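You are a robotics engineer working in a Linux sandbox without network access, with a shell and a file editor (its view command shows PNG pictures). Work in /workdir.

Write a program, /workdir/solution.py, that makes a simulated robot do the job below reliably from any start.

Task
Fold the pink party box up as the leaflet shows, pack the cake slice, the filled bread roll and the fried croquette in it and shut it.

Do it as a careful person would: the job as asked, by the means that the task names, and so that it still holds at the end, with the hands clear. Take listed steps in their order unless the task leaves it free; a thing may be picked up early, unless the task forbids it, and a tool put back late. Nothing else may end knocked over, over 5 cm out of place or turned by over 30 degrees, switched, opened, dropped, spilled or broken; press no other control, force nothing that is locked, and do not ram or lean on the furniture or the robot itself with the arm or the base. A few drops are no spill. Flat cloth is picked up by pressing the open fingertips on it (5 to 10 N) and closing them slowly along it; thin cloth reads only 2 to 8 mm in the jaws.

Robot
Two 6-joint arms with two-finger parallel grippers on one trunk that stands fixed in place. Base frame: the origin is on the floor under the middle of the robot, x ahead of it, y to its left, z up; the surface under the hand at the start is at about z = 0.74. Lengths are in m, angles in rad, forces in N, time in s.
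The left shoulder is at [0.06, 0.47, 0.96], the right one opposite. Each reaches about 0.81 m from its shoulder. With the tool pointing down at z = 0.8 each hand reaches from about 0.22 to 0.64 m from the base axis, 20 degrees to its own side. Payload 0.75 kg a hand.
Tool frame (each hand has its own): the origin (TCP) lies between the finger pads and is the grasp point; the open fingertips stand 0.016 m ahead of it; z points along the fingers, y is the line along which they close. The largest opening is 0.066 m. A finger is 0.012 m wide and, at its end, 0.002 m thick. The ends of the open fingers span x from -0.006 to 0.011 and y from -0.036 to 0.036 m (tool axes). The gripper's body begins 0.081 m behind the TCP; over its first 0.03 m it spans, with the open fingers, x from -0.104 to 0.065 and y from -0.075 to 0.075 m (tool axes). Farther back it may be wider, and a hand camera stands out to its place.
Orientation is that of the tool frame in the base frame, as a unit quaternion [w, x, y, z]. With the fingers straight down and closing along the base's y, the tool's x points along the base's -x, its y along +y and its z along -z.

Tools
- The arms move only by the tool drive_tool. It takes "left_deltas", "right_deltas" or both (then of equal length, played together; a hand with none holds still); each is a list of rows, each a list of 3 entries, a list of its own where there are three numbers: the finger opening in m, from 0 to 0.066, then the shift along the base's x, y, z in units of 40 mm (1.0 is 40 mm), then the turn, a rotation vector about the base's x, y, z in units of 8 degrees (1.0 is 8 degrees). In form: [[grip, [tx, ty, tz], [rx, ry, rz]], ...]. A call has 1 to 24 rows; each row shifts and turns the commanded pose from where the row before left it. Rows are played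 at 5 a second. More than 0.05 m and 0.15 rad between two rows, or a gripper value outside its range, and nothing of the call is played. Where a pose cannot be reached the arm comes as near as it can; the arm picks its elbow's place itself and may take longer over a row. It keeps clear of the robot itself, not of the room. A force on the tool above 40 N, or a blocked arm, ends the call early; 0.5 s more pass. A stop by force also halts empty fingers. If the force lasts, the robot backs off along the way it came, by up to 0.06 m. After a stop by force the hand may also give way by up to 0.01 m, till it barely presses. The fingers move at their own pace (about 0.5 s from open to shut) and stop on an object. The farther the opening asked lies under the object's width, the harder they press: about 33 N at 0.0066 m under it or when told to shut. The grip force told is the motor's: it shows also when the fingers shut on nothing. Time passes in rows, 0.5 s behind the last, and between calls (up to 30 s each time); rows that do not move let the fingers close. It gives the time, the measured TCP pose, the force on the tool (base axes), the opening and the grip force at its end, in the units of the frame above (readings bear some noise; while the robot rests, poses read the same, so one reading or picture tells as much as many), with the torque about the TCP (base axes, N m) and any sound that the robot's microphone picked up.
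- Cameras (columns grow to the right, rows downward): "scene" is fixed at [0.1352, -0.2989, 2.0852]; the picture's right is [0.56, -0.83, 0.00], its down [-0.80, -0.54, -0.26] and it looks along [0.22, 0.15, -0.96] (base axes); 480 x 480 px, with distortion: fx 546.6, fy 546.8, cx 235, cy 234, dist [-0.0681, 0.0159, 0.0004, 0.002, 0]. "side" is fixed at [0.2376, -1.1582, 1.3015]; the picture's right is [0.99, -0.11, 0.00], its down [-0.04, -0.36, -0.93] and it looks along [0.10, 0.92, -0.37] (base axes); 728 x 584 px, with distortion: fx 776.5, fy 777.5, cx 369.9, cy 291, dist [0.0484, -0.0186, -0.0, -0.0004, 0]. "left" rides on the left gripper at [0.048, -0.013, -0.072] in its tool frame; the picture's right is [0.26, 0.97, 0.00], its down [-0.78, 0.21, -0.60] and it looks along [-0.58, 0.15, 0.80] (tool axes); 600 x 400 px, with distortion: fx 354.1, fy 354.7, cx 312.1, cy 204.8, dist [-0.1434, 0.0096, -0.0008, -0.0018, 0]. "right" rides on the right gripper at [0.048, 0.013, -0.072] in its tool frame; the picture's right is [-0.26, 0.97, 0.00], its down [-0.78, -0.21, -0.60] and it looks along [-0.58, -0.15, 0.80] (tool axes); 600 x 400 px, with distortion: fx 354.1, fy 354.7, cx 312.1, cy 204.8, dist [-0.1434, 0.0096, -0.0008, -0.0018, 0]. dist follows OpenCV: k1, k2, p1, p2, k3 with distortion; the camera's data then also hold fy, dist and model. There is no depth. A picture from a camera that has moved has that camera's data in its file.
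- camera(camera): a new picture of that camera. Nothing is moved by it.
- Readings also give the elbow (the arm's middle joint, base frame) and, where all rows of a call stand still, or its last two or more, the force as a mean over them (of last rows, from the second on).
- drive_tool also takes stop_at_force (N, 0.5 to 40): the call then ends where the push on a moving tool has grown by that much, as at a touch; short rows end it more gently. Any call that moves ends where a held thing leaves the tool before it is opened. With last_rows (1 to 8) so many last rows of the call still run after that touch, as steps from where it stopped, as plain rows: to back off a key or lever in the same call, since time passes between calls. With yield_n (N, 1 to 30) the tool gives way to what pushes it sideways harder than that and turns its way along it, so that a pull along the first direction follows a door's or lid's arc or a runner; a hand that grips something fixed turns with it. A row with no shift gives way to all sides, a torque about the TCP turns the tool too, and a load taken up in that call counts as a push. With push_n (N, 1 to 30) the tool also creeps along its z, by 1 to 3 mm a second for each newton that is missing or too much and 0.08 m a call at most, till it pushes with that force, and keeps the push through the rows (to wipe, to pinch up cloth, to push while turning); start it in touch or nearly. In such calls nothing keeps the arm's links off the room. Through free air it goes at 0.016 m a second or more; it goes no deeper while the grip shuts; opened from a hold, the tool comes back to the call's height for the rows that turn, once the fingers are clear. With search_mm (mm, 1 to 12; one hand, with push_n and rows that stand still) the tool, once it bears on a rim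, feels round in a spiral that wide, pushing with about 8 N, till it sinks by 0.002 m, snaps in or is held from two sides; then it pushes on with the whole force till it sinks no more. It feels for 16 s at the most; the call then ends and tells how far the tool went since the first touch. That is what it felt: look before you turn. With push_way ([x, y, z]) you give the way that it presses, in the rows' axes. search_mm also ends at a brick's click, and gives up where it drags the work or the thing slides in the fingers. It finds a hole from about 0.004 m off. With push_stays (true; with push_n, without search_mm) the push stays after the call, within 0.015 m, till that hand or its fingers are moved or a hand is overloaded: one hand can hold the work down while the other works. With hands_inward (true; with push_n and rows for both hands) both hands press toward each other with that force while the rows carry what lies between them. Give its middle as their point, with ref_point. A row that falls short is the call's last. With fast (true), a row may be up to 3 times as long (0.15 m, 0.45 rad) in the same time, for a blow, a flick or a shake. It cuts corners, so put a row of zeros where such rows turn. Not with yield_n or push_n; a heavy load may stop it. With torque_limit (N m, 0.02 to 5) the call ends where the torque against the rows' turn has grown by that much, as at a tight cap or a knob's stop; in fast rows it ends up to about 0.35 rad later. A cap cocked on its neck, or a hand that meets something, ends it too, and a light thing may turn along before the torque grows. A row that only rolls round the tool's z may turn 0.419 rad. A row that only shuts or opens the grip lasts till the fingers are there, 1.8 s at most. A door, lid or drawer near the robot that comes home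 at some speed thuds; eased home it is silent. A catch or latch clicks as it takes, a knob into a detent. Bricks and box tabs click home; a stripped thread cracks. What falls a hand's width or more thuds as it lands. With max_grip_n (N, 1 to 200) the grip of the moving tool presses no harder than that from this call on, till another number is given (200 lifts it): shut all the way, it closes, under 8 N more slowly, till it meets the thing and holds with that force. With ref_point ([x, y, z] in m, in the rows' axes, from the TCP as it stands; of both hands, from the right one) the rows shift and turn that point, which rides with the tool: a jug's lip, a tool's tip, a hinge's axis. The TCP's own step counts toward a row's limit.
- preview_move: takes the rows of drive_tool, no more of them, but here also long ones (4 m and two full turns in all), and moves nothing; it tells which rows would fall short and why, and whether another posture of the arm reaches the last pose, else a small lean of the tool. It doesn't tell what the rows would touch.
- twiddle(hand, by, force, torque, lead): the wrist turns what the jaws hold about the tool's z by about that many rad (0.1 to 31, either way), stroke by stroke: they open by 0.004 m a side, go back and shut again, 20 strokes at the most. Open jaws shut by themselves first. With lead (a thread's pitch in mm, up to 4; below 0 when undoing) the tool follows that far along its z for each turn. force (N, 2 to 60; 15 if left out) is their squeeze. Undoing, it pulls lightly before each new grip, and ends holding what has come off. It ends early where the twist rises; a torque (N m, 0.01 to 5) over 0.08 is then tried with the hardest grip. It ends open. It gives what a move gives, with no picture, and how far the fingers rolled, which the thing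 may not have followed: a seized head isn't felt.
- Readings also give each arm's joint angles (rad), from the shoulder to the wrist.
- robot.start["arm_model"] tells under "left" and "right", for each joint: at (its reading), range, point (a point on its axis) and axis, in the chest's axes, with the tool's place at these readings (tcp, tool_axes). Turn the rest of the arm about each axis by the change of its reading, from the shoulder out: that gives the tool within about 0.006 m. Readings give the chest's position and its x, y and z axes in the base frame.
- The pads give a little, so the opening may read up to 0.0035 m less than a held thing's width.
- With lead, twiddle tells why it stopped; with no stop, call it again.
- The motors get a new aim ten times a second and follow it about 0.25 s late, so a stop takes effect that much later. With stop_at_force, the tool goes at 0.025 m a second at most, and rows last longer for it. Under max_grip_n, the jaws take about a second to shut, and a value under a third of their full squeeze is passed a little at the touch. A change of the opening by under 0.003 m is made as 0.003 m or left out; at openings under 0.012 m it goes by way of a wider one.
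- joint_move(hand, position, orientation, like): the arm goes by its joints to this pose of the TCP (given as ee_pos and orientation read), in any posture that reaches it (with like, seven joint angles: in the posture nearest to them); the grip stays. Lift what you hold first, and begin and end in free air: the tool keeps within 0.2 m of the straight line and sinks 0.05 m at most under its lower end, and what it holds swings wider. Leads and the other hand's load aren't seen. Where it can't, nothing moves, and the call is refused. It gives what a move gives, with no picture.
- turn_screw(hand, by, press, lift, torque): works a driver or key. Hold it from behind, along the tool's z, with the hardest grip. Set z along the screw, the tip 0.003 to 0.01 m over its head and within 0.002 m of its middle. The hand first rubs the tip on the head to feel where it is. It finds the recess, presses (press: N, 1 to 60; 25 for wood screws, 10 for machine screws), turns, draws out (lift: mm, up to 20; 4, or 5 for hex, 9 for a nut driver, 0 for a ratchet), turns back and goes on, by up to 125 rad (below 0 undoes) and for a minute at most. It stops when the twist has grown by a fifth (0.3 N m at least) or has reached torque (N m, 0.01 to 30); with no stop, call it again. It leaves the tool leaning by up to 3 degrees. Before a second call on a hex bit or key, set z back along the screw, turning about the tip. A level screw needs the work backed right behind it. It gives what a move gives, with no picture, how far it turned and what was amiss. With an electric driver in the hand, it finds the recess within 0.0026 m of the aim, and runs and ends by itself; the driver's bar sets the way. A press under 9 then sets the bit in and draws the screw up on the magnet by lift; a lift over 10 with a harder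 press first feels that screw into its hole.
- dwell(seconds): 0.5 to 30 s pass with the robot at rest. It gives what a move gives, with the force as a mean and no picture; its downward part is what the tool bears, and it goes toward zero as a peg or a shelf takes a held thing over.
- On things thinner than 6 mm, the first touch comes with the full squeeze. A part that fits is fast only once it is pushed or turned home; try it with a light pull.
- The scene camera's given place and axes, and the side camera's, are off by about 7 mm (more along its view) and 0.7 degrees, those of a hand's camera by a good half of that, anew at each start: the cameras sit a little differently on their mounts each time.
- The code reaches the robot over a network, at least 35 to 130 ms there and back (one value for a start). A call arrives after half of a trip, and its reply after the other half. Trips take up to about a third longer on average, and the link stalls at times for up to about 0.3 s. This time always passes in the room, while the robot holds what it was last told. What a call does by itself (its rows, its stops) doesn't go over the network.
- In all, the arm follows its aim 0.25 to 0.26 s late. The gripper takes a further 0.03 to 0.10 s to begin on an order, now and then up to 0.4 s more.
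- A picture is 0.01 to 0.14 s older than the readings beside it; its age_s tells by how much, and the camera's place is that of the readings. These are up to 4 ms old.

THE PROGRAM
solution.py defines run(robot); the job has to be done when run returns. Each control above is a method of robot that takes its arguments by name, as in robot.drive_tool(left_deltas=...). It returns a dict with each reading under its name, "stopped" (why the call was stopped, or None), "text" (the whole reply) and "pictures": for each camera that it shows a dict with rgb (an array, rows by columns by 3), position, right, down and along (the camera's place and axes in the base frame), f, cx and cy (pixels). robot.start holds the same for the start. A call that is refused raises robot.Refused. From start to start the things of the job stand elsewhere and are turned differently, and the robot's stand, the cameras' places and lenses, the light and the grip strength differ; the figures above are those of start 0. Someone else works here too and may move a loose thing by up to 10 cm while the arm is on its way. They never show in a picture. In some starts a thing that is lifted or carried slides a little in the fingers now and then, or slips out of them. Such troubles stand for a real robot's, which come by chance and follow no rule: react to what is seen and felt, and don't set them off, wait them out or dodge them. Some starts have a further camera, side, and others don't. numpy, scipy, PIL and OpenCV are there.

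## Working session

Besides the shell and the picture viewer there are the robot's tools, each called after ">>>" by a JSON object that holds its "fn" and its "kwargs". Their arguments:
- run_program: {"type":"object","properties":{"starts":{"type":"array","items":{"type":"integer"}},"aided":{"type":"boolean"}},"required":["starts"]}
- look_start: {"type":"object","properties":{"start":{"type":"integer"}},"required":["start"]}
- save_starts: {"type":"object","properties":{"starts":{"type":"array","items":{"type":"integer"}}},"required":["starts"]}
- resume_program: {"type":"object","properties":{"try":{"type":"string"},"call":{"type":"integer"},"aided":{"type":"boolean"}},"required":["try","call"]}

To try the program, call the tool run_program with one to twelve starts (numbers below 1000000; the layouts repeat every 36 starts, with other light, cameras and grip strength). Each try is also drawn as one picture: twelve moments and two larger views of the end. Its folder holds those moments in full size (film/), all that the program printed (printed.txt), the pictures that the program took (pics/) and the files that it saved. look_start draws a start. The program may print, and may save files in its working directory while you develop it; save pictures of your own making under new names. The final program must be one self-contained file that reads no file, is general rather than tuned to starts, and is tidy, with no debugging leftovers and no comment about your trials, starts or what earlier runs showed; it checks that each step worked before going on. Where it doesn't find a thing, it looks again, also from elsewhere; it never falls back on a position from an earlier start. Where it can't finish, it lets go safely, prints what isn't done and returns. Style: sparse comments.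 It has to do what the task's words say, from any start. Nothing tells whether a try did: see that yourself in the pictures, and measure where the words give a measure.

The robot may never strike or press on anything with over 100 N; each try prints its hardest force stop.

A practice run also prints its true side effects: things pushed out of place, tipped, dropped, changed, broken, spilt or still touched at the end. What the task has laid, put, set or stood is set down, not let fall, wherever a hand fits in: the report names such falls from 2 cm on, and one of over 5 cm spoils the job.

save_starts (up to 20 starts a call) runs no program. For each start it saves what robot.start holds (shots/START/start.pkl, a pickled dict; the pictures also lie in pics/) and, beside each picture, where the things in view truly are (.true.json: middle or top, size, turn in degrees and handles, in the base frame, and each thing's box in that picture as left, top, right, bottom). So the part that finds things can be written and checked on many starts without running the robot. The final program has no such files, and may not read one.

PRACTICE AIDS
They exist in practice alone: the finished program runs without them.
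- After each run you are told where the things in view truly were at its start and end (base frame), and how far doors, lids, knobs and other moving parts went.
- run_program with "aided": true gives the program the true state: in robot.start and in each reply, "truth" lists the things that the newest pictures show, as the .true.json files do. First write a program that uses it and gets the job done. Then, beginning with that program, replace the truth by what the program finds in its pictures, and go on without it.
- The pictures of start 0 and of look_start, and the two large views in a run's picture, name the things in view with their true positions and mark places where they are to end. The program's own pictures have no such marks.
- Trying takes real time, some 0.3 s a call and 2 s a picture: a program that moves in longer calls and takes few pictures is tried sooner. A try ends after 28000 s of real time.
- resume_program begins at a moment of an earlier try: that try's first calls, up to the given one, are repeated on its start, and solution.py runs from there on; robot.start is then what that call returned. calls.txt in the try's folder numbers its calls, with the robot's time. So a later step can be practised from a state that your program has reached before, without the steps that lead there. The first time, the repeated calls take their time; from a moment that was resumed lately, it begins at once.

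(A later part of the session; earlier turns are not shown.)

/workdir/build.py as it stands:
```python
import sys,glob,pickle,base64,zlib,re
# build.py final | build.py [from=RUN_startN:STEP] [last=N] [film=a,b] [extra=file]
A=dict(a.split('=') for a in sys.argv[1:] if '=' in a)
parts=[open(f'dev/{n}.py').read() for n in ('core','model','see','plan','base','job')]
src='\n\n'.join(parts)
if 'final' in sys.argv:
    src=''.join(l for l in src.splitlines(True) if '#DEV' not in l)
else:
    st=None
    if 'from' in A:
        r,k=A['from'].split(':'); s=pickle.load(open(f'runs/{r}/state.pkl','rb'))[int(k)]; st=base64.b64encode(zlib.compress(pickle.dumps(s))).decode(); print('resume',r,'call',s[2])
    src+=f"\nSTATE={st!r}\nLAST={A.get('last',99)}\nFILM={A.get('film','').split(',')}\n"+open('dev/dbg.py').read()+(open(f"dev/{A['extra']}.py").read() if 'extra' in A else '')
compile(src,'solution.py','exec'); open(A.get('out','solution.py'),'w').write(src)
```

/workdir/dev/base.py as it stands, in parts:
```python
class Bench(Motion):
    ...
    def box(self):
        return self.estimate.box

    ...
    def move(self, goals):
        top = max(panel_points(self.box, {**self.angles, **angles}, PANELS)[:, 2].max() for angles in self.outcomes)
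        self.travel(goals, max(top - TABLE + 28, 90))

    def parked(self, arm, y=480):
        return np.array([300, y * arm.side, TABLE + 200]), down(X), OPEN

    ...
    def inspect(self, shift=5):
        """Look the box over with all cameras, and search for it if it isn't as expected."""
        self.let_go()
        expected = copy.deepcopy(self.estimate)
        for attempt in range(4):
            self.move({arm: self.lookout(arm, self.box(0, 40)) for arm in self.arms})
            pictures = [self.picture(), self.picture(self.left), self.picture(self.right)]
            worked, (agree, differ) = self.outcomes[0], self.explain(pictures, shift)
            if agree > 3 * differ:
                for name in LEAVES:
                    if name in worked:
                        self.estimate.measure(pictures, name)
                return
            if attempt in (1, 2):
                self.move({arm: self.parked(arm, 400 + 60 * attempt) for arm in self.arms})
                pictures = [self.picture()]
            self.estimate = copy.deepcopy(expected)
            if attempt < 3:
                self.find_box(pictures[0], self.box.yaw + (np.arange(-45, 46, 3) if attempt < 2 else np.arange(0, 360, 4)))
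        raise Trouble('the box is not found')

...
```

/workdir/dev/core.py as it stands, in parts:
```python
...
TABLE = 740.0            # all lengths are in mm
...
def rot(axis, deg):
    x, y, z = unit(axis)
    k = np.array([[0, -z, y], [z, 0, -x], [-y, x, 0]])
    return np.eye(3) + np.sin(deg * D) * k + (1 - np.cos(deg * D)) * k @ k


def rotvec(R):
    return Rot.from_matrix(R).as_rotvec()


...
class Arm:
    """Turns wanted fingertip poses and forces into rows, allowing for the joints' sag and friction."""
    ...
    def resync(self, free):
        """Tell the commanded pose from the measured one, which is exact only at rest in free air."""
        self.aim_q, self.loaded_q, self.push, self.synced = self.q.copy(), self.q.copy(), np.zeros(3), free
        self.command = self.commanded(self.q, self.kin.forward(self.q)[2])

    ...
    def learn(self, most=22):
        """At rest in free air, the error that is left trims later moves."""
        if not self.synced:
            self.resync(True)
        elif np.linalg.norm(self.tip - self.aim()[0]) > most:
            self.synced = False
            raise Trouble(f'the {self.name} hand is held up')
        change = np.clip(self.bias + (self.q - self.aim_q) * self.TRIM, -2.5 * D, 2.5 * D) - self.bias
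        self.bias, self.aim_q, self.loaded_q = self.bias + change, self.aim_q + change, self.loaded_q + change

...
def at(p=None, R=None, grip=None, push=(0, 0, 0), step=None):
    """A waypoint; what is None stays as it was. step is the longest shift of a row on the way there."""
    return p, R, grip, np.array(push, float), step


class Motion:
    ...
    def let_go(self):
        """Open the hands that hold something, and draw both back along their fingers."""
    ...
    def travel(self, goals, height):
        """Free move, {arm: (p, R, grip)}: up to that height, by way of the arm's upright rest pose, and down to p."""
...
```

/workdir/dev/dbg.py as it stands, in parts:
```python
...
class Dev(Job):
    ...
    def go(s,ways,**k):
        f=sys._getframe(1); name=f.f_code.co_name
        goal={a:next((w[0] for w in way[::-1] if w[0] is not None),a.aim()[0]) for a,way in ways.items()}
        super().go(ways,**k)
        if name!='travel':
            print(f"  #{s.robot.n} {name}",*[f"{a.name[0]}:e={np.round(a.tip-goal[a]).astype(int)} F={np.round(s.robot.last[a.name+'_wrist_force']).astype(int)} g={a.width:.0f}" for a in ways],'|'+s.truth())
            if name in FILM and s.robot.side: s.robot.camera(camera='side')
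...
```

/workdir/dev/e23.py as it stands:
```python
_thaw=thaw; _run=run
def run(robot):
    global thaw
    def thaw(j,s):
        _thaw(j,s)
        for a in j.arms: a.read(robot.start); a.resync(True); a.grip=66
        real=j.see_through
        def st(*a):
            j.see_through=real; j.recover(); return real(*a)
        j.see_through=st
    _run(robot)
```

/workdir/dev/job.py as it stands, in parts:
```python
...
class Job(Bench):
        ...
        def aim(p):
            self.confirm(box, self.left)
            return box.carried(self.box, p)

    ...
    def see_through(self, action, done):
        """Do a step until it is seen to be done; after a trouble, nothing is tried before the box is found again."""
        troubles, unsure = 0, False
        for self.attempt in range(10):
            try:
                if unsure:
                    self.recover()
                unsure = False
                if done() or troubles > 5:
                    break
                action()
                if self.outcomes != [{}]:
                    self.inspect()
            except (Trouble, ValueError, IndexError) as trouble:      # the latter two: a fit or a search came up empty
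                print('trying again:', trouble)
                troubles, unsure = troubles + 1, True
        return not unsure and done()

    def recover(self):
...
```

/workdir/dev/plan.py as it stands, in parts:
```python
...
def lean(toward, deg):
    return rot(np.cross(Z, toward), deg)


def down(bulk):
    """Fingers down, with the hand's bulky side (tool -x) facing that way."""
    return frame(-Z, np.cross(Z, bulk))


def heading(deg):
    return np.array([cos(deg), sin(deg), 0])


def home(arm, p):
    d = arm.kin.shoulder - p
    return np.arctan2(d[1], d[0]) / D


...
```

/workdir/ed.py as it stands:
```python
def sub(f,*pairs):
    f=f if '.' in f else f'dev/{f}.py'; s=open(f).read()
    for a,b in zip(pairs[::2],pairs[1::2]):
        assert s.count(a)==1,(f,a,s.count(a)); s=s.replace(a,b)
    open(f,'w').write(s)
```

View /workdir/runs/112_start151/film.png

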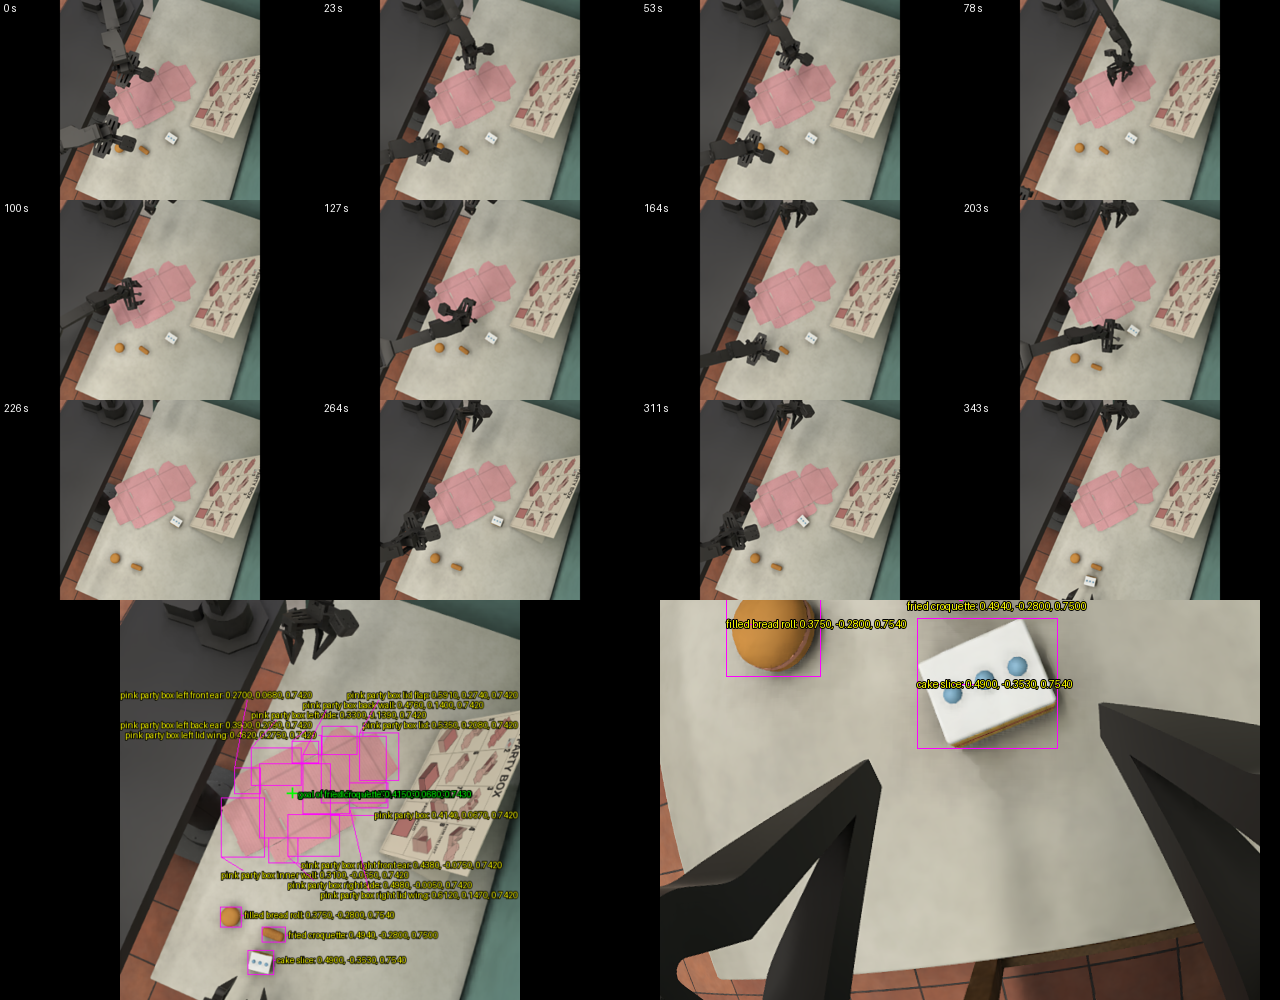

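```bash
cd /workdir && cat dev/probe_sync.py; grep -l "stopped in" runs/*/log.txt | tail -12 | tr '\n' ' '; for r in $(grep -l "stopped in" runs/*/log.txt | tail -5); do echo $r; awk '/!! stopped/{f=1} f&&/approach|carry/{print substr($0,1,110); if(++n>7) exit}' $r; done
```

```text
def run(robot):
    m=Motion(robot,robot.start); L,Rr=m.arms
    def show(t):
        print(t,*[f"{a.name[0]} e={np.round(a.tip-a.aim()[0],1)} r={np.round(rotvec(a.R@a.aim()[1].T)/D,1)}" for a in m.arms])
    def tour():
        for k,b in enumerate((X,Y,-X)):
            m.go({a:[at(np.array([400,(150+60*k)*a.side,TABLE+150]),down(rot(Z,-30*k*a.side)@X),40)] for a in m.arms}); show('  tour')
    tour()
    m.go({Rr:[at(np.array([420,-200,TABLE+30]),down(X),0)]})
    try: m.go({Rr:[at(np.array([420,-200,TABLE-70]),step=10)]})
    except Trouble as t: print(t)
    print('stopped at',Rr.tip,L.tip)
    m.go({a:[at(a.above(a.tip,a.R,120))] for a in m.arms}); show('up')
    tour()
    for a in m.arms:
        p,R=np.array([330,300*a.side,TABLE+200]),down(X); q=a.kin.inverse(p,R); x,y,z,w=Rot.from_matrix(R).as_quat()
        r=robot.joint_move(hand=a.name,position=list((p-R@TIP)/1000),orientation=[w,x,y,z],like=list(np.insert(q,2,0)))
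        print(r['text'][-300:] if a is L else '')
        for b in m.arms: b.read(r)
        print('jm',a.name,np.round(a.tip-p,1),np.round(rotvec(a.R@R.T)/D,1),r['time'])
        a.resync(); a.command=p,R
    tour()
runs/065_start0/log.txt runs/065_start13/log.txt runs/065_start20/log.txt runs/065_start7/log.txt runs/071_start13/log.txt runs/072_start5/log.txt runs/073_start9/log.txt runs/094_start131/log.txt runs/107_start133/log.txt runs/112_start151/log.txt runs/072_start5/log.txt
runs/073_start9/log.txt
  #237 approach r:e=[ 3 -2  0] F=[1 2 2] g=40 l:e=[3 3 1] F=[ 1 -1  3] g=0 |
  #252 approach l:e=[1 2 0] F=[1 0 2] g=48 |
  #266 approach r:e=[-3 -4  0] F=[1 0 2] g=66 l:e=[4 5 1] F=[-1  0  3] g=48 |
  #286 approach r:e=[-2 -3 -1] F=[2 1 3] g=66 l:e=[-11   7  -8] F=[-2  4  3] g=48 |
  #306 approach r:e=[-2 -3  0] F=[0 0 3] g=66 l:e=[ -5   6 -13] F=[ 0 -1  2] g=48 |
#338 !! left hand out of reach, approached as far as the arm can: row 14 (row 14: joint 6 at its end (1 is at 
#347 !! left hand out of reach, approached as far as the arm can: row 4 (row 4: joint 6 at its end (1 is at th
#355 !! left hand out of reach, approached as far as the arm can: row 4 (row 4: joint 6 at its end (1 is at th
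runs/094_start131/log.txt
  #299 approach l:e=[-2 -1  4] F=[ 2 -1  2] g=48 |
  #310 approach l:e=[1 2 1] F=[ 0 -1  2] g=48 |
  #323 approach r:e=[-1  1  1] F=[0 0 3] g=66 l:e=[-2 -2  1] F=[0 0 3] g=48 |
  #357 approach r:e=[-2  0 -1] F=[0 1 2] g=47 |
  #372 approach l:e=[-1 -1  2] F=[-1  1  2] g=66 r:e=[ 6 -1 -1] F=[-3 -6  3] g=0 |
  #392 approach r:e=[ 2 -4 -4] F=[-2 -5  2] g=66 l:e=[ 0  0 -1] F=[-3  2  2] g=0 |
  #412 approach l:e=[-3  0  0] F=[-1  1  2] g=66 r:e=[2 0 3] F=[ 0 -1  2] g=0 |
  #431 approach r:e=[ 0 -3  2] F=[1 0 3] g=47 |
runs/107_start133/log.txt
  #178 approach l:e=[0 2 1] F=[ 2 -1  3] g=66 r:e=[2 1 1] F=[-6 -6  3] g=0 |
  #194 approach l:e=[0 1 2] F=[-1  1  3] g=66 r:e=[ 1 -1  1] F=[0 1 2] g=0 |
  #208 approach l:e=[-2  0  2] F=[ 0 -1  2] g=47 |
  #223 approach r:e=[ 0 -2 -1] F=[-2 -2  2] g=66 l:e=[0 2 0] F=[1 0 3] g=0 |
  #242 approach r:e=[-1  2  2] F=[0 2 2] g=65 l:e=[0 0 3] F=[0 0 3] g=0 |
  #259 approach l:e=[0 1 0] F=[-8  6  1] g=48 |
  #274 approach r:e=[0 2 2] F=[1 1 3] g=66 l:e=[ 0  2 -1] F=[1 0 2] g=48 |
  #298 approach l:e=[-1  0  2] F=[1 0 3] g=48 |
runs/112_start151/log.txt
carry [514. -13.] m=3 l:3(j7) c=16 z=[ 0.6 -0.4] b=[-0.6  0.4] 0
  #83 carry l:e=[ 0  9 -2] F=[-6  6  5] g=66 |
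  #85 carry l:e=[-3  9 -9] F=[-7  7  7] g=66 | box=397,73,-41
  #86 carry l:e=[0 5 6] F=[-9  7 17] g=66 | box=409,65,-41
  #88 carry l:e=[ -1   9 -11] F=[ 6 -7 -6] g=34 | box=410,65,-41
  #89 carry l:e=[  3  13 -11] F=[-5  6  5] g=35 |
carry [ 500. -360.] m=15 r:15(j7) c=11 z=[0.2 0.5] b=[-0.4 -0.7] 0
  #103 carry r:e=[-2 -3 -6] F=[-8 -7  1] g=66 |
```

```bash
cd /workdir && for f in $(grep -l "^jm" runs/*/printed.txt); do echo $f; cut -c1-330 $f; done; grep -l "preview" runs/*/solution.py | head -3
```

```text
runs/074_start9/printed.txt
  tour l e=[-0.6  1.5 -1.3] r=[0.5 0.6 0. ] r e=[ 0.4 -0.5 -1.5] r=[-0.2  0.1 -0. ]
  tour l e=[-1.5 -0.5 -1.6] r=[0.2 0.2 0.2] r e=[-0.9  0.5 -2.5] r=[-0.5  0.1 -0.1]
  tour l e=[-0.6 -2.2 -2. ] r=[ 0.3 -0.   0.3] r e=[-0.4  0.6 -2.8] r=[-0.2 -0.4 -0.1]
stopped in row 7 (right hand): the force on the tool passed its limit at 53 N (the readings are from after the stop); the commanded pose is now the measured one
stopped at [ 421.8 -200.7  740.3] [398.9 268.5 887.6]
up l e=[ 0.5 -0.3  7.6] r=[-0.6 -1.  -0. ] r e=[3.6 4.5 9.6] r=[ 1.  -1.4  0. ]
  tour l e=[ 0.7  0.1 10.2] r=[ 0.5 -1.  -0.1] r e=[2.6 4.6 9.9] r=[ 0.9 -1.1  0.2]
  tour l e=[ 0.9 -1.2  8.7] r=[ 0.  -1.3 -0. ] r e=[2.2 5.3 8.4] r=[ 1.5 -0.6 -0.1]
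  tour l e=[ 0.8 -0.4  8. ] r=[-0.7 -0.9  0.3] r e=[2.2 4.5 8.2] r=[ 1.6  0.4 -0.1]
9, 0.05, -0.03]
right_grip_width: 0.04
right_grip_force: 0.0
right_joint angles: [0.527, 0.229, 0.0, 1.77, 0.03, 1.134, -0.532]
right_elbow: [0.169, -0.407, 1.239]
chest position: [0.0002, 0.0, 0.96]
chest axes: [[1.0, 0.0, 0.0], [0.0, 1.0, 0.0], [0.0, 0.0, 1.0]]
stops so far: 1, the hardest at 53 N
jm left [ 0.7  1.6 -6.7] [ 0.7  1.  -0.1] 17.4

jm right [ 0.3 -1.2 -6.6] [-0.5  1.   0. ] 19.0
  tour l e=[-2.8  2.2  3. ] r=[-0.   0.3  0.1] r e=[-1.9 -1.6  2.2] r=[-0.2  0.2  0.2]
  tour l e=[-2.1  1.   2. ] r=[-0.  -0.1 -0. ] r e=[-1.8 -1.6  1.5] r=[-0.1 -0.3  0.1]
  tour l e=[-2.7  0.2  1.1] r=[ 0.3 -0.   0.1] r e=[-1.1 -1.2  1.1] r=[-0.1 -0.1 -0.1]
runs/003_start0/solution.py
```

```bash
cd /workdir && cat > dev/e24.py <<'E'
def _s(self):
    L,Rr=self.arms; P=[(self.lookout,self.box(0,40)),None,(self.lookout,self.box(0,-80)),(self.lookout,self.box(0,140))]
    def tour(tag):
        keep=[a.bias.copy() for a in self.arms]; E=[]
        for a,b in zip(self.arms,B): a.bias=b.copy()
        real=Arm.learn; Arm.learn=lambda *a:None
        for k in range(3):
            self.travel({a:(np.array([380+60*k,(130+60*k)*a.side,TABLE+110]),lean(-X,15*k)@down(rot(Z,-30*k*a.side)@X),40) for a in self.arms},150)
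            E.append([np.r_[a.tip-a.aim()[0],rotvec(a.R@a.aim()[1].T)/D] for a in self.arms])
        Arm.learn=real
        for a,b in zip(self.arms,keep): a.bias=b
        return np.mean(E,0)
    B=[a.bias.copy() for a in self.arms]
    e0=tour('0'); print('>>> base',*e0)
    for i in range(4):
        a=self.arms[i%2]; p=np.array([(420,560,330,520)[i],(330,-200,330,-300)[i]*1.0,TABLE+30]); 
        if a is L: p=self.box(0,0,30)
        R=lean(heading(home(a,p)),(0,35,10,25)[i])@down(X*(1,-1,1,1)[i]+(0,.1,0))
        self.move({a:(p,R,0),self.arms[1-i%2]:self.parked(self.arms[1-i%2])})
        try: self.go({a:[at(p-Z*60,step=5)]},stop_at_force=15)
        except Trouble as t: print(t)
        self.inspect()
        e=tour(i); print('>>>',i,*(e-e0))
    raise SystemExit
Dev.set_aside=lambda s,k:_s(s)
E
python3 build.py last=2 extra=e24
```

```text
(no output)
```

>>> {"fn": "run_program", "kwargs": {"starts": [150,146], "aided": true}}

```text
start 150: the program ran to its end; ended at 217 s after 84 calls; force stops 0; side effects: none; picture: runs/113_start150/film.png
truly, at the start (base frame, m): pink party box middle [0.425, 0.331, 0.741], turned -1.0 degrees; cake slice middle [0.605, -0.09, 0.754], turned -89.0 degrees; pink party box inside top [0.425, 0.332, 0.743], turned -1.0 degrees; filled bread roll middle [0.52, 0.044, 0.754], turned 4.0 degrees; fried croquette middle [0.521, -0.044, 0.75], turned 136.0 degrees; pink party box left front ear middle [0.313, 0.24, 0.741], turned to -0.0 degrees (shut 90.0, open 0.0); pink party box wall top middle [0.422, 0.202, 0.741], turned to -0.0 degrees (shut 90.0, open 0.0); pink party box front wall middle [0.423, 0.235, 0.741], turned to -0.0 degrees (shut 90.0, open 0.0); pink party box inner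 wall middle [0.422, 0.17, 0.741], turned to -0.0 degrees (shut 90.0, open 0.0); pink party box left side middle [0.314, 0.333, 0.741], turned to -0.0 degrees (shut 90.0, open 0.0); pink party box right front ear middle [0.534, 0.236, 0.741], turned to -0.0 degrees (shut 90.0, open 0.0); pink party box right side middle [0.536, 0.328, 0.741], turned to -0.0 degrees (shut 90.0, open 0.0); pink party box left back ear middle [0.316, 0.425, 0.741], turned to 0.0 degrees (shut 90.0, open 0.0); pink party box back wall middle [0.427, 0.426, 0.741], turned to -0.0 degrees (shut 90.0, open 0.0); pink party box right back ear middle [0.537, 0.421, 0.741], turned to 0.0 degrees (shut 90.0, open 0.0); pink party box left lid wing middle [0.33, 0.522, 0.741], turned to 0.0 degrees (shut 90.0, open 0.0)
truly, at the end (base frame, m): pink party box middle [0.425, 0.33, 0.742], turned -1.0 degrees; cake slice middle [0.605, -0.09, 0.754], turned -89.0 degrees; pink party box inside top [0.425, 0.332, 0.743], turned -1.0 degrees; filled bread roll middle [0.52, 0.044, 0.754], turned 4.0 degrees; fried croquette middle [0.521, -0.044, 0.75], turned 136.0 degrees; pink party box right front ear middle [0.534, 0.236, 0.742], turned to 0.0 degrees (shut 90.0, open 0.0); pink party box front wall middle [0.423, 0.235, 0.741], turned to 0.0 degrees (shut 90.0, open 0.0); pink party box right side middle [0.536, 0.328, 0.742], turned to 0.0 degrees (shut 90.0, open 0.0); pink party box wall top middle [0.423, 0.202, 0.742], turned to -0.0 degrees (shut 90.0, open 0.0); pink party box inner wall middle [0.422, 0.17, 0.742], turned to -0.0 degrees (shut 90.0, open 0.0); pink party box right back ear middle [0.538, 0.421, 0.742], turned to 0.0 degrees (shut 90.0, open 0.0); pink party box left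 front ear middle [0.313, 0.24, 0.742], turned to 0.0 degrees (shut 90.0, open 0.0); pink party box back wall middle [0.427, 0.426, 0.742], turned to -0.0 degrees (shut 90.0, open 0.0); pink party box left side middle [0.315, 0.333, 0.742], turned to 0.0 degrees (shut 90.0, open 0.0); pink party box left back ear middle [0.317, 0.425, 0.742], turned to 0.0 degrees (shut 90.0, open 0.0); party box leaflet middle [0.765, 0.361, 0.873], turned -87.0 degrees
truly, parts that move: pink party box left front ear turns from 90 (shut) to 0 (open) degrees: -0 at the start, -0 to -0 on the way, 0 at the end; pink party box wall top turns from 90 (shut) to 0 (open) degrees: -0 at the start, -0 to -0 on the way, -0 at the end; pink party box front wall turns from 90 (shut) to 0 (open) degrees: -0 at the start, -0 to -0 on the way, 0 at the end; pink party box inner wall turns from 90 (shut) to 0 (open) degrees: -0 at the start, -0 to -0 on the way, -0 at the end; pink party box left side turns from 90 (shut) to 0 (open) degrees: -0 at the start, -0 to -0 on the way, 0 at the end; pink party box right front ear turns from 90 (shut) to 0 (open) degrees: -0 at the start, -0 to -0 on the way, 0 at the end; pink party box right side turns from 90 (shut) to 0 (open) degrees: -0 at the start, -0 to -0 on the way, 0 at the end; pink party box left back ear turns from 90 (shut) to 0 (open) degrees: 0 at the start, 0 to 0 on the way, 0 at the end
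 cpu 8

start 146: the program ran to its end; ended at 234 s after 87 calls; force stops 0; side effects: none; picture: runs/113_start146/film.png
truly, at the start (base frame, m): pink party box middle [0.382, 0.255, 0.741], turned 25.0 degrees; cake slice middle [0.501, -0.018, 0.754], turned -83.0 degrees; pink party box inside top [0.381, 0.257, 0.743], turned 25.0 degrees; filled bread roll middle [0.51, -0.121, 0.754], turned 73.0 degrees; fried croquette middle [0.299, 0.043, 0.75], turned 148.0 degrees; pink party box right side middle [0.482, 0.302, 0.741], turned to -0.0 degrees (shut 90.0, open 0.0); pink party box back wall middle [0.342, 0.342, 0.741], turned to -0.0 degrees (shut 90.0, open 0.0); pink party box front wall middle [0.422, 0.168, 0.741], turned to -0.0 degrees (shut 90.0, open 0.0); pink party box right back ear middle [0.443, 0.386, 0.741], turned to 0.0 degrees (shut 90.0, open 0.0); pink party box right front ear middle [0.521, 0.218, 0.741], turned to -0.0 degrees (shut 90.0, open 0.0); pink party box wall top middle [0.436, 0.139, 0.741], turned to -0.0 degrees (shut 90.0, open 0.0); pink party box left side middle [0.282, 0.209, 0.741], turned to -0.0 degrees (shut 90.0, open 0.0); pink party box left back ear middle [0.243, 0.293, 0.741], turned to 0.0 degrees (shut 90.0, open 0.0); pink party box left front ear middle [0.321, 0.125, 0.741], turned to -0.0 degrees (shut 90.0, open 0.0); pink party box inner wall middle [0.449, 0.11, 0.741], turned to -0.0 degrees (shut 90.0, open 0.0); pink party box lid middle [0.304, 0.424, 0.741], turned to -0.0 degrees (shut 90.0, open 0.0)
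truly, at the end (base frame, m): pink party box middle [0.383, 0.254, 0.742], turned 25.0 degrees; cake slice middle [0.501, -0.018, 0.754], turned -83.0 degrees; pink party box inside top [0.383, 0.256, 0.743], turned 25.0 degrees; filled bread roll middle [0.51, -0.121, 0.754], turned 73.0 degrees; fried croquette middle [0.299, 0.043, 0.75], turned 148.0 degrees; pink party box right front ear middle [0.522, 0.217, 0.742], turned to 0.0 degrees (shut 90.0, open 0.0); pink party box right side middle [0.484, 0.301, 0.742], turned to 0.0 degrees (shut 90.0, open 0.0); pink party box front wall middle [0.424, 0.168, 0.742], turned to 0.0 degrees (shut 90.0, open 0.0); pink party box wall top middle [0.437, 0.138, 0.742], turned to -0.0 degrees (shut 90.0, open 0.0); pink party box right back ear middle [0.444, 0.385, 0.742], turned to 0.0 degrees (shut 90.0, open 0.0); pink party box inner wall middle [0.451, 0.109, 0.742], turned to -0.0 degrees (shut 90.0, open 0.0); pink party box back wall middle [0.343, 0.341, 0.742], turned to -0.0 degrees (shut 90.0, open 0.0); pink party box left front ear middle [0.322, 0.124, 0.742], turned to 0.0 degrees (shut 90.0, open 0.0); pink party box left side middle [0.283, 0.208, 0.742], turned to 0.0 degrees (shut 90.0, open 0.0); pink party box right lid wing middle [0.392, 0.468, 0.742], turned to 0.0 degrees (shut 90.0, open 0.0); pink party box lid middle [0.305, 0.423, 0.741], turned to -0.0 degrees (shut 90.0, open 0.0)
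truly, parts that move: pink party box right side turns from 90 (shut) to 0 (open) degrees: -0 at the start, -0 to -0 on the way, 0 at the end; pink party box back wall turns from 90 (shut) to 0 (open) degrees: -0 at the start, -0 to -0 on the way, -0 at the end; pink party box front wall turns from 90 (shut) to 0 (open) degrees: -0 at the start, -0 to -0 on the way, 0 at the end; pink party box right back ear turns from 90 (shut) to 0 (open) degrees: 0 at the start, 0 to 0 on the way, 0 at the end; pink party box right front ear turns from 90 (shut) to 0 (open) degrees: -0 at the start, -0 to -0 on the way, 0 at the end; pink party box wall top turns from 90 (shut) to 0 (open) degrees: -0 at the start, -0 to -0 on the way, -0 at the end; pink party box left side turns from 90 (shut) to 0 (open) degrees: -0 at the start, -0 to -0 on the way, 0 at the end; pink party box left back ear turns from 90 (shut) to 0 (open) degrees: 0 at the start, 0 to 0 on the way, 0 at the end
 cpu 9
```

```bash
cd /workdir && grep -h ">>>\|^stopped" runs/113_*/log.txt | cut -c1-150
```

```text
>>> base [3.9 4.5 2.  0.  0.1 0.2] [ 1.5 -3.6  3.9 -0.   0.1 -0.3]
stopped in row 9 (left hand): the force on the tool changed by as much as was asked; the commanded pose now lies on the row's line, as far along as th
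>>> 0 [ 1.6  1.2  3.1 -0.6 -0.5 -0.7] [ 8.1  2.1 -8.2  0.  -0.8 -0.2]
stopped in row 8 (right hand): the force on the tool changed by as much as was asked; the commanded pose now lies on the row's line, as far along as t
>>> 1 [ 3.2  0.8  3.1 -0.2 -0.9 -0.7] [  2.2   3.8 -11.7  -0.6   0.9  -0.8]
stopped in row 9 (left hand): the force on the tool changed by as much as was asked; the commanded pose now lies on the row's line, as far along as th
>>> 2 [-0.7  4.7  2.7  0.3 -0.6 -0.2] [-11.5   9.1 -26.1  -1.2   0.4  -1.5]
stopped in row 7 (right hand): the force on the tool changed by as much as was asked; the commanded pose now lies on the row's line, as far along as t
>>> 3 [ 2.8  4.7  5.3  0.3 -0.3 -0. ] [ -9.2   9.3 -33.7  -2.   -1.5  -1.6]
>>> base [ 5.4  3.7  3.6  0.1 -0.1  0.2] [ 5.3 -1.6  3.6  0.1 -0.2 -0.6]
stopped in row 9 (left hand): the force on the tool changed by as much as was asked; the commanded pose now lies on the row's line, as far along as th
>>> 0 [-0.4  1.4  1.1 -0.2  0.1  0. ] [-5.2  2.4 -5.2  0.4  0.4 -0.2]
stopped in row 8 (right hand): the force on the tool changed by as much as was asked; the commanded pose now lies on the row's line, as far along as t
>>> 1 [-0.1  1.5  2.3 -0.4 -0.2 -0.4] [ -0.3  -3.9 -11.   -1.5   0.2  -1.7]
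stopped in row 8 (left hand): the force on the tool changed by as much as was asked; the commanded pose now lies on the row's line, as far along as th
>>> 2 [ 0.7  2.2  3.4 -0.  -1.  -1.3] [ -2.7   4.  -21.7  -0.8   0.9  -2.3]
stopped in row 8 (right hand): the force on the tool changed by as much as was asked; the commanded pose now lies on the row's line, as far along as t
>>> 3 [ 0.9  3.8  3.8  0.7 -0.6 -0.8] [  0.3   2.9 -27.4  -1.8   1.4  -2.2]
```

```bash
cd /workdir && python3 - <<'E'
import sys; sys.path.insert(0,'/workdir')
from ed import sub
sub('core',"""        if not self.synced:
            self.resync(True)
""","""        if not self.synced:
            self.bias = np.zeros(6)
            self.resync(True)
""")
sub('job',"""        self.let_go()
        if self.foods:
""","""        self.let_go()
        if not all(arm.synced for arm in self.arms):      # close to the shoulders, the arms sag least
            self.move({arm: self.parked(arm) for arm in self.arms})
        if self.foods:
""")
sub('dev/e24.py',"        self.inspect()\n","        self.recover()\n")
E
python3 build.py last=2 extra=e24
```

```text
(no output)
```

>>> {"fn": "run_program", "kwargs": {"starts": [150,146], "aided": true}}

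```text
start 150: the program ran to its end; ended at 256 s after 97 calls; force stops 0; side effects: none; picture: runs/114_start150/film.png
truly, at the start (base frame, m): pink party box middle [0.425, 0.331, 0.741], turned -1.0 degrees; cake slice middle [0.605, -0.09, 0.754], turned -89.0 degrees; pink party box inside top [0.425, 0.332, 0.743], turned -1.0 degrees; filled bread roll middle [0.52, 0.044, 0.754], turned 4.0 degrees; fried croquette middle [0.521, -0.044, 0.75], turned 136.0 degrees; pink party box left front ear middle [0.313, 0.24, 0.741], turned to -0.0 degrees (shut 90.0, open 0.0); pink party box wall top middle [0.422, 0.202, 0.741], turned to -0.0 degrees (shut 90.0, open 0.0); pink party box front wall middle [0.423, 0.235, 0.741], turned to -0.0 degrees (shut 90.0, open 0.0); pink party box inner wall middle [0.422, 0.17, 0.741], turned to -0.0 degrees (shut 90.0, open 0.0); pink party box left side middle [0.314, 0.333, 0.741], turned to -0.0 degrees (shut 90.0, open 0.0); pink party box right front ear middle [0.534, 0.236, 0.741], turned to -0.0 degrees (shut 90.0, open 0.0); pink party box right side middle [0.536, 0.328, 0.741], turned to -0.0 degrees (shut 90.0, open 0.0); pink party box left back ear middle [0.316, 0.425, 0.741], turned to 0.0 degrees (shut 90.0, open 0.0); pink party box back wall middle [0.427, 0.426, 0.741], turned to -0.0 degrees (shut 90.0, open 0.0); pink party box right back ear middle [0.537, 0.421, 0.741], turned to 0.0 degrees (shut 90.0, open 0.0); pink party box left lid wing middle [0.33, 0.522, 0.741], turned to 0.0 degrees (shut 90.0, open 0.0)
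truly, at the end (base frame, m): pink party box middle [0.426, 0.33, 0.742], turned -1.0 degrees; cake slice middle [0.605, -0.09, 0.754], turned -89.0 degrees; pink party box inside top [0.426, 0.332, 0.743], turned -1.0 degrees; filled bread roll middle [0.52, 0.044, 0.754], turned 4.0 degrees; fried croquette middle [0.521, -0.044, 0.75], turned 136.0 degrees; pink party box right front ear middle [0.535, 0.235, 0.742], turned to 0.0 degrees (shut 90.0, open 0.0); pink party box front wall middle [0.424, 0.234, 0.742], turned to 0.0 degrees (shut 90.0, open 0.0); pink party box right side middle [0.537, 0.328, 0.742], turned to 0.0 degrees (shut 90.0, open 0.0); pink party box wall top middle [0.424, 0.202, 0.742], turned to -0.0 degrees (shut 90.0, open 0.0); pink party box inner wall middle [0.423, 0.17, 0.742], turned to -0.0 degrees (shut 90.0, open 0.0); pink party box right back ear middle [0.539, 0.421, 0.742], turned to 0.0 degrees (shut 90.0, open 0.0); pink party box back wall middle [0.428, 0.426, 0.742], turned to 0.0 degrees (shut 90.0, open 0.0); pink party box left front ear middle [0.314, 0.24, 0.742], turned to 0.0 degrees (shut 90.0, open 0.0); pink party box left side middle [0.316, 0.332, 0.742], turned to 0.0 degrees (shut 90.0, open 0.0); pink party box left back ear middle [0.318, 0.425, 0.742], turned to 0.0 degrees (shut 90.0, open 0.0); party box leaflet middle [0.765, 0.361, 0.873], turned -87.0 degrees
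truly, parts that move: pink party box left front ear turns from 90 (shut) to 0 (open) degrees: -0 at the start, -0 to -0 on the way, 0 at the end; pink party box wall top turns from 90 (shut) to 0 (open) degrees: -0 at the start, -0 to -0 on the way, -0 at the end; pink party box front wall turns from 90 (shut) to 0 (open) degrees: -0 at the start, -0 to -0 on the way, 0 at the end; pink party box inner wall turns from 90 (shut) to 0 (open) degrees: -0 at the start, -0 to -0 on the way, -0 at the end; pink party box left side turns from 90 (shut) to 0 (open) degrees: -0 at the start, -0 to -0 on the way, 0 at the end; pink party box right front ear turns from 90 (shut) to 0 (open) degrees: -0 at the start, -0 to -0 on the way, 0 at the end; pink party box right side turns from 90 (shut) to 0 (open) degrees: -0 at the start, -0 to -0 on the way, 0 at the end; pink party box left back ear turns from 90 (shut) to 0 (open) degrees: 0 at the start, 0 to 0 on the way, 0 at the end
 cpu 8

start 146: the program ran to its end; ended at 274 s after 104 calls; force stops 0; side effects: none; picture: runs/114_start146/film.png
truly, at the start (base frame, m): pink party box middle [0.382, 0.255, 0.741], turned 25.0 degrees; cake slice middle [0.501, -0.018, 0.754], turned -83.0 degrees; pink party box inside top [0.381, 0.257, 0.743], turned 25.0 degrees; filled bread roll middle [0.51, -0.121, 0.754], turned 73.0 degrees; fried croquette middle [0.299, 0.043, 0.75], turned 148.0 degrees; pink party box right side middle [0.482, 0.302, 0.741], turned to -0.0 degrees (shut 90.0, open 0.0); pink party box back wall middle [0.342, 0.342, 0.741], turned to -0.0 degrees (shut 90.0, open 0.0); pink party box front wall middle [0.422, 0.168, 0.741], turned to -0.0 degrees (shut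 90.0, open 0.0); pink party box right back ear middle [0.443, 0.386, 0.741], turned to 0.0 degrees (shut 90.0, open 0.0); pink party box right front ear middle [0.521, 0.218, 0.741], turned to -0.0 degrees (shut 90.0, open 0.0); pink party box wall top middle [0.436, 0.139, 0.741], turned to -0.0 degrees (shut 90.0, open 0.0); pink party box left side middle [0.282, 0.209, 0.741], turned to -0.0 degrees (shut 90.0, open 0.0); pink party box left back ear middle [0.243, 0.293, 0.741], turned to 0.0 degrees (shut 90.0, open 0.0); pink party box left front ear middle [0.321, 0.125, 0.741], turned to -0.0 degrees (shut 90.0, open 0.0); pink party box inner wall middle [0.449, 0.11, 0.741], turned to -0.0 degrees (shut 90.0, open 0.0); pink party box lid middle [0.304, 0.424, 0.741], turned to -0.0 degrees (shut 90.0, open 0.0)
truly, at the end (base frame, m): pink party box middle [0.383, 0.254, 0.742], turned 25.0 degrees; cake slice middle [0.501, -0.018, 0.754], turned -83.0 degrees; pink party box inside top [0.383, 0.256, 0.743], turned 25.0 degrees; filled bread roll middle [0.51, -0.121, 0.754], turned 73.0 degrees; fried croquette middle [0.299, 0.043, 0.75], turned 148.0 degrees; pink party box right front ear middle [0.523, 0.217, 0.742], turned to 0.0 degrees (shut 90.0, open 0.0); pink party box right side middle [0.484, 0.301, 0.742], turned to 0.0 degrees (shut 90.0, open 0.0); pink party box front wall middle [0.424, 0.167, 0.742], turned to 0.0 degrees (shut 90.0, open 0.0); pink party box wall top middle [0.437, 0.138, 0.742], turned to -0.0 degrees (shut 90.0, open 0.0); pink party box right back ear middle [0.445, 0.385, 0.742], turned to 0.0 degrees (shut 90.0, open 0.0); pink party box inner wall middle [0.451, 0.109, 0.742], turned to -0.0 degrees (shut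 90.0, open 0.0); pink party box back wall middle [0.343, 0.341, 0.742], turned to 0.0 degrees (shut 90.0, open 0.0); pink party box left front ear middle [0.322, 0.124, 0.742], turned to 0.0 degrees (shut 90.0, open 0.0); pink party box left side middle [0.283, 0.207, 0.742], turned to 0.0 degrees (shut 90.0, open 0.0); pink party box right lid wing middle [0.393, 0.467, 0.742], turned to 0.0 degrees (shut 90.0, open 0.0); pink party box left back ear middle [0.244, 0.292, 0.742], turned to 0.0 degrees (shut 90.0, open 0.0)
truly, parts that move: pink party box right side turns from 90 (shut) to 0 (open) degrees: -0 at the start, -0 to -0 on the way, 0 at the end; pink party box back wall turns from 90 (shut) to 0 (open) degrees: -0 at the start, -0 to -0 on the way, 0 at the end; pink party box front wall turns from 90 (shut) to 0 (open) degrees: -0 at the start, -0 to -0 on the way, 0 at the end; pink party box right back ear turns from 90 (shut) to 0 (open) degrees: 0 at the start, 0 to 0 on the way, 0 at the end; pink party box right front ear turns from 90 (shut) to 0 (open) degrees: -0 at the start, -0 to -0 on the way, 0 at the end; pink party box wall top turns from 90 (shut) to 0 (open) degrees: -0 at the start, -0 to -0 on the way, -0 at the end; pink party box left side turns from 90 (shut) to 0 (open) degrees: -0 at the start, -0 to -0 on the way, 0 at the end; pink party box left back ear turns from 90 (shut) to 0 (open) degrees: 0 at the start, 0 to 0 on the way, 0 at the end
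 cpu 8
```

```bash
cd /workdir && grep -h ">>>" runs/114_*/log.txt | cut -c1-150
```

```text
>>> base [ 3.1  2.2  3.9 -0.3 -0.   0. ] [-1.8  1.9  3.7  0.5 -0.2  0.1]
>>> 0 [ 0.9  3.8  1.8 -0.  -0.  -0.1] [ 2.8  2.9  0.4  0.2 -0.2 -0.2]
>>> 1 [ 3.5  0.7  1.8  0.1 -0.2  0.1] [ 2.3 -0.3  0.6 -0.1  0.  -0.3]
>>> 2 [ 1.   4.   3.1  0.1 -0.3  0.1] [ 2.5  1.1  1.8  0.1  0.2 -0.4]
>>> 3 [ 3.3  2.1  1.7 -0.2 -0.1 -0.2] [ 1.2  1.7  1.4 -0.4 -0.  -0.3]
>>> base [ 5.7  3.8  3.3 -0.  -0.   0.3] [ 4.4 -0.9  2.9  0.2 -0.2 -0.4]
>>> 0 [ 0.5  2.8  2.   0.1 -0.1 -0.1] [ 0.8 -1.6  4.4  0.1  0.1 -0. ]
>>> 1 [ 0.1  4.   2.7 -0.2  0.1 -0. ] [ 0.6 -3.2  4.3 -0.2 -0.1  0.2]
>>> 2 [ 1.   2.6  2.2  0.  -0.   0.1] [ 2.8 -1.6  3.9  0.2  0.1  0.3]
>>> 3 [ 1.8  3.8  2.5 -0.2 -0.3  0.3] [ 1.  -4.3  3.9  0.2 -0.2  0.1]
```

```bash
cd /workdir && sed -i 's/a.resync(True)/a.resync(False)/' dev/e23.py && python3 build.py from=110_start151:1 last=2 extra=e23 film=carry,shut
```

```text
resume 110_start151 call 54
```

>>> {"fn": "resume_program", "kwargs": {"try": "109_start151", "call": 88, "aided": true}}

```text
start 151: the program ran to its end; ended at 294 s after 51 calls; force stops 0; side effects: none; picture: runs/115_start151/film.png
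truly, at the start (base frame, m): pink party box middle [0.395, 0.074, 0.741], turned -41.0 degrees; cake slice middle [0.608, -0.083, 0.754], turned 167.0 degrees; pink party box inside top [0.396, 0.076, 0.743], turned -41.0 degrees; filled bread roll middle [0.376, -0.224, 0.754], turned 155.0 degrees; fried croquette middle [0.498, -0.189, 0.75], turned -14.0 degrees; pink party box left side middle [0.312, 0.147, 0.741], turned to -0.0 degrees (shut 90.0, open 0.0); pink party box front wall middle [0.333, 0.002, 0.741], turned to -0.0 degrees (shut 90.0, open 0.0); pink party box left front ear middle [0.251, 0.077, 0.741], turned to -0.0 degrees (shut 90.0, open 0.0); pink party box wall top middle [0.311, -0.022, 0.741], turned to -0.0 degrees (shut 90.0, open 0.0); pink party box left back ear middle [0.372, 0.217, 0.741], turned to 0.0 degrees (shut 90.0, open 0.0); pink party box back wall middle [0.458, 0.147, 0.741], turned to -0.0 degrees (shut 90.0, open 0.0); pink party box inner wall middle [0.291, -0.047, 0.741], turned to -0.0 degrees (shut 90.0, open 0.0); pink party box right front ear middle [0.418, -0.068, 0.741], turned to -0.0 degrees (shut 90.0, open 0.0); pink party box right side middle [0.479, 0.002, 0.741], turned to -0.0 degrees (shut 90.0, open 0.0); pink party box right back ear middle [0.539, 0.072, 0.741], turned to 0.0 degrees (shut 90.0, open 0.0); pink party box lid middle [0.517, 0.215, 0.741], turned to -0.0 degrees (shut 90.0, open 0.0)
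truly, at the end (base frame, m): pink party box middle [0.395, 0.074, 0.742], turned -41.0 degrees; cake slice middle [0.495, -0.364, 0.754], turned 179.0 degrees; pink party box inside top [0.396, 0.076, 0.743], turned -41.0 degrees; filled bread roll middle [0.375, -0.28, 0.754], turned 155.0 degrees; fried croquette middle [0.494, -0.28, 0.75], turned 1.0 degrees; pink party box left lid wing middle [0.445, 0.282, 0.741], turned to 0.0 degrees (shut 90.0, open 0.0); pink party box left back ear middle [0.372, 0.217, 0.742], turned to 0.0 degrees (shut 90.0, open 0.0); pink party box left side middle [0.312, 0.147, 0.742], turned to 0.0 degrees (shut 90.0, open 0.0); pink party box lid middle [0.517, 0.215, 0.742], turned to 0.0 degrees (shut 90.0, open 0.0); pink party box back wall middle [0.458, 0.147, 0.742], turned to -0.0 degrees (shut 90.0, open 0.0); pink party box lid flap middle [0.573, 0.28, 0.742], turned to -0.0 degrees (shut 90.0, open 0.0); pink party box right front ear middle [0.418, -0.068, 0.742], turned to 0.0 degrees (shut 90.0, open 0.0); pink party box left front ear middle [0.251, 0.077, 0.742], turned to 0.0 degrees (shut 90.0, open 0.0); pink party box right lid wing middle [0.593, 0.153, 0.742], turned to -0.0 degrees (shut 90.0, open 0.0); pink party box right side middle [0.479, 0.002, 0.742], turned to -0.0 degrees (shut 90.0, open 0.0); pink party box inner wall middle [0.291, -0.047, 0.742], turned to -0.0 degrees (shut 90.0, open 0.0)
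truly, parts that move: pink party box left side turns from 90 (shut) to 0 (open) degrees: -0 at the start, -0 to -0 on the way, 0 at the end; pink party box front wall turns from 90 (shut) to 0 (open) degrees: -0 at the start, -0 to -0 on the way, 0 at the end; pink party box left front ear turns from 90 (shut) to 0 (open) degrees: -0 at the start, -0 to -0 on the way, 0 at the end; pink party box wall top turns from 90 (shut) to 0 (open) degrees: -0 at the start, -0 to -0 on the way, -0 at the end; pink party box left back ear turns from 90 (shut) to 0 (open) degrees: 0 at the start, 0 to 0 on the way, 0 at the end; pink party box back wall turns from 90 (shut) to 0 (open) degrees: -0 at the start, -0 to -0 on the way, -0 at the end; pink party box inner wall turns from 90 (shut) to 0 (open) degrees: -0 at the start, -0 to -0 on the way, -0 at the end; pink party box right front ear turns from 90 (shut) to 0 (open) degrees: -0 at the start, -0 to -0 on the way, 0 at the end
1 DONE at call 105 cpu 8
```

```bash
cd /workdir && cut -c1-200 runs/115_start151/log.txt; ls runs/115_start151/pics | grep png | tr '\n' ' '
```

```text
=== step 1 clear the table from call 54 cpu 0
#59 inspect 531/0 at 399,78,-41 err [3.9 3.5 0.3] | box=395,74,-41
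table 238.0 -500.0 foods cake [607.  11.] err [4.1 2.8] 1 t0 brea [ 381. -278.] err [6.1 2. ] 25 t0 croq [ 500. -277.] err [6.2 3.3] 0 t0
grasp cake [606.  11.] err [3.2 3.2] 1 t0
carry [510. -17.] m=4 l:4(table) c=13 z=[ 0.7 -0.3] b=[-0.7  0. ] 0
  #65 carry l:e=[2 1 4] F=[-7  7  3] g=66 |
close cake [606.  11.] err [3.2 3.4] 0 t0 shift [-0.   0.2] z [ 0.7 -0.3]
  #68 carry l:e=[1 0 1] F=[-8  8  4] g=66 |
  #70 carry l:e=[ 1 -1  0] F=[-8  9  4] g=66 |
  #72 shut l:e=[3 0 2] F=[-4  3  3] g=36 |
  #74 carry l:e=[-2 -5  1] F=[ 5 -8 -5] g=36 |
  #76 carry l:e=[ 2  3 -1] F=[ 0 -2  2] g=36 |
  #78 carry l:e=[ 1 -2  5] F=[-3  7  5] g=36 |
  #80 open l:e=[ 1 -2  2] F=[-4  7  5] g=49 |
  #81 carry l:e=[0 2 3] F=[ 0 -1 -5] g=66 |
carried cake [512. -19.] err [5.5 1.5] 2 t4 in box axes [148.7   1.1]
grasp cake [512. -19.] err [5.4 1. ] -0 t4
carry [ 500. -360.] m=21 r:21(j7) c=10 z=[0.1 0.5] b=[-0.2 -0.8] 0
  #87 carry r:e=[2 1 5] F=[-7 -6  2] g=66 |
close cake [513. -19.] err [5.6 0.9] -0 t4 shift [ 0.2 -0. ] z [0.1 0.5]
  #90 carry r:e=[1 2 1] F=[-8 -6  3] g=66 |
  #92 carry r:e=[1 1 1] F=[-8 -7  3] g=66 |
  #94 shut r:e=[2 4 3] F=[-4 -4  3] g=46 |
  #96 carry r:e=[4 0 1] F=[-3  1 -2] g=46 |
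  #98 carry r:e=[0 0 0] F=[1 0 2] g=46 |
  #100 carry r:e=[1 0 0] F=[-6  1  2] g=46 |
  #102 open r:e=[2 0 0] F=[-3  0  3] g=60 |
  #103 carry r:e=[ 0  3 -2] F=[ 1  0 -4] g=66 |
carried cake [ 502. -364.] err [7.4 0.2] 0 t0 in box axes [ 366.  -267.3]
DONE at call 105
117_scene.png 118_left.png 119_right.png 121_scene.png 125_left.png 127_side.png 128_left.png 130_side.png 132_side.png 134_side.png 137_side.png 139_side.png 141_side.png 144_side.png 145_left.png 149_right.png 151_side.png 152_right.png 154_side.png 156_side.png 158_side.png 160_side.png 162_side.png 165_side.png 168_side.png 169_right.png 
```

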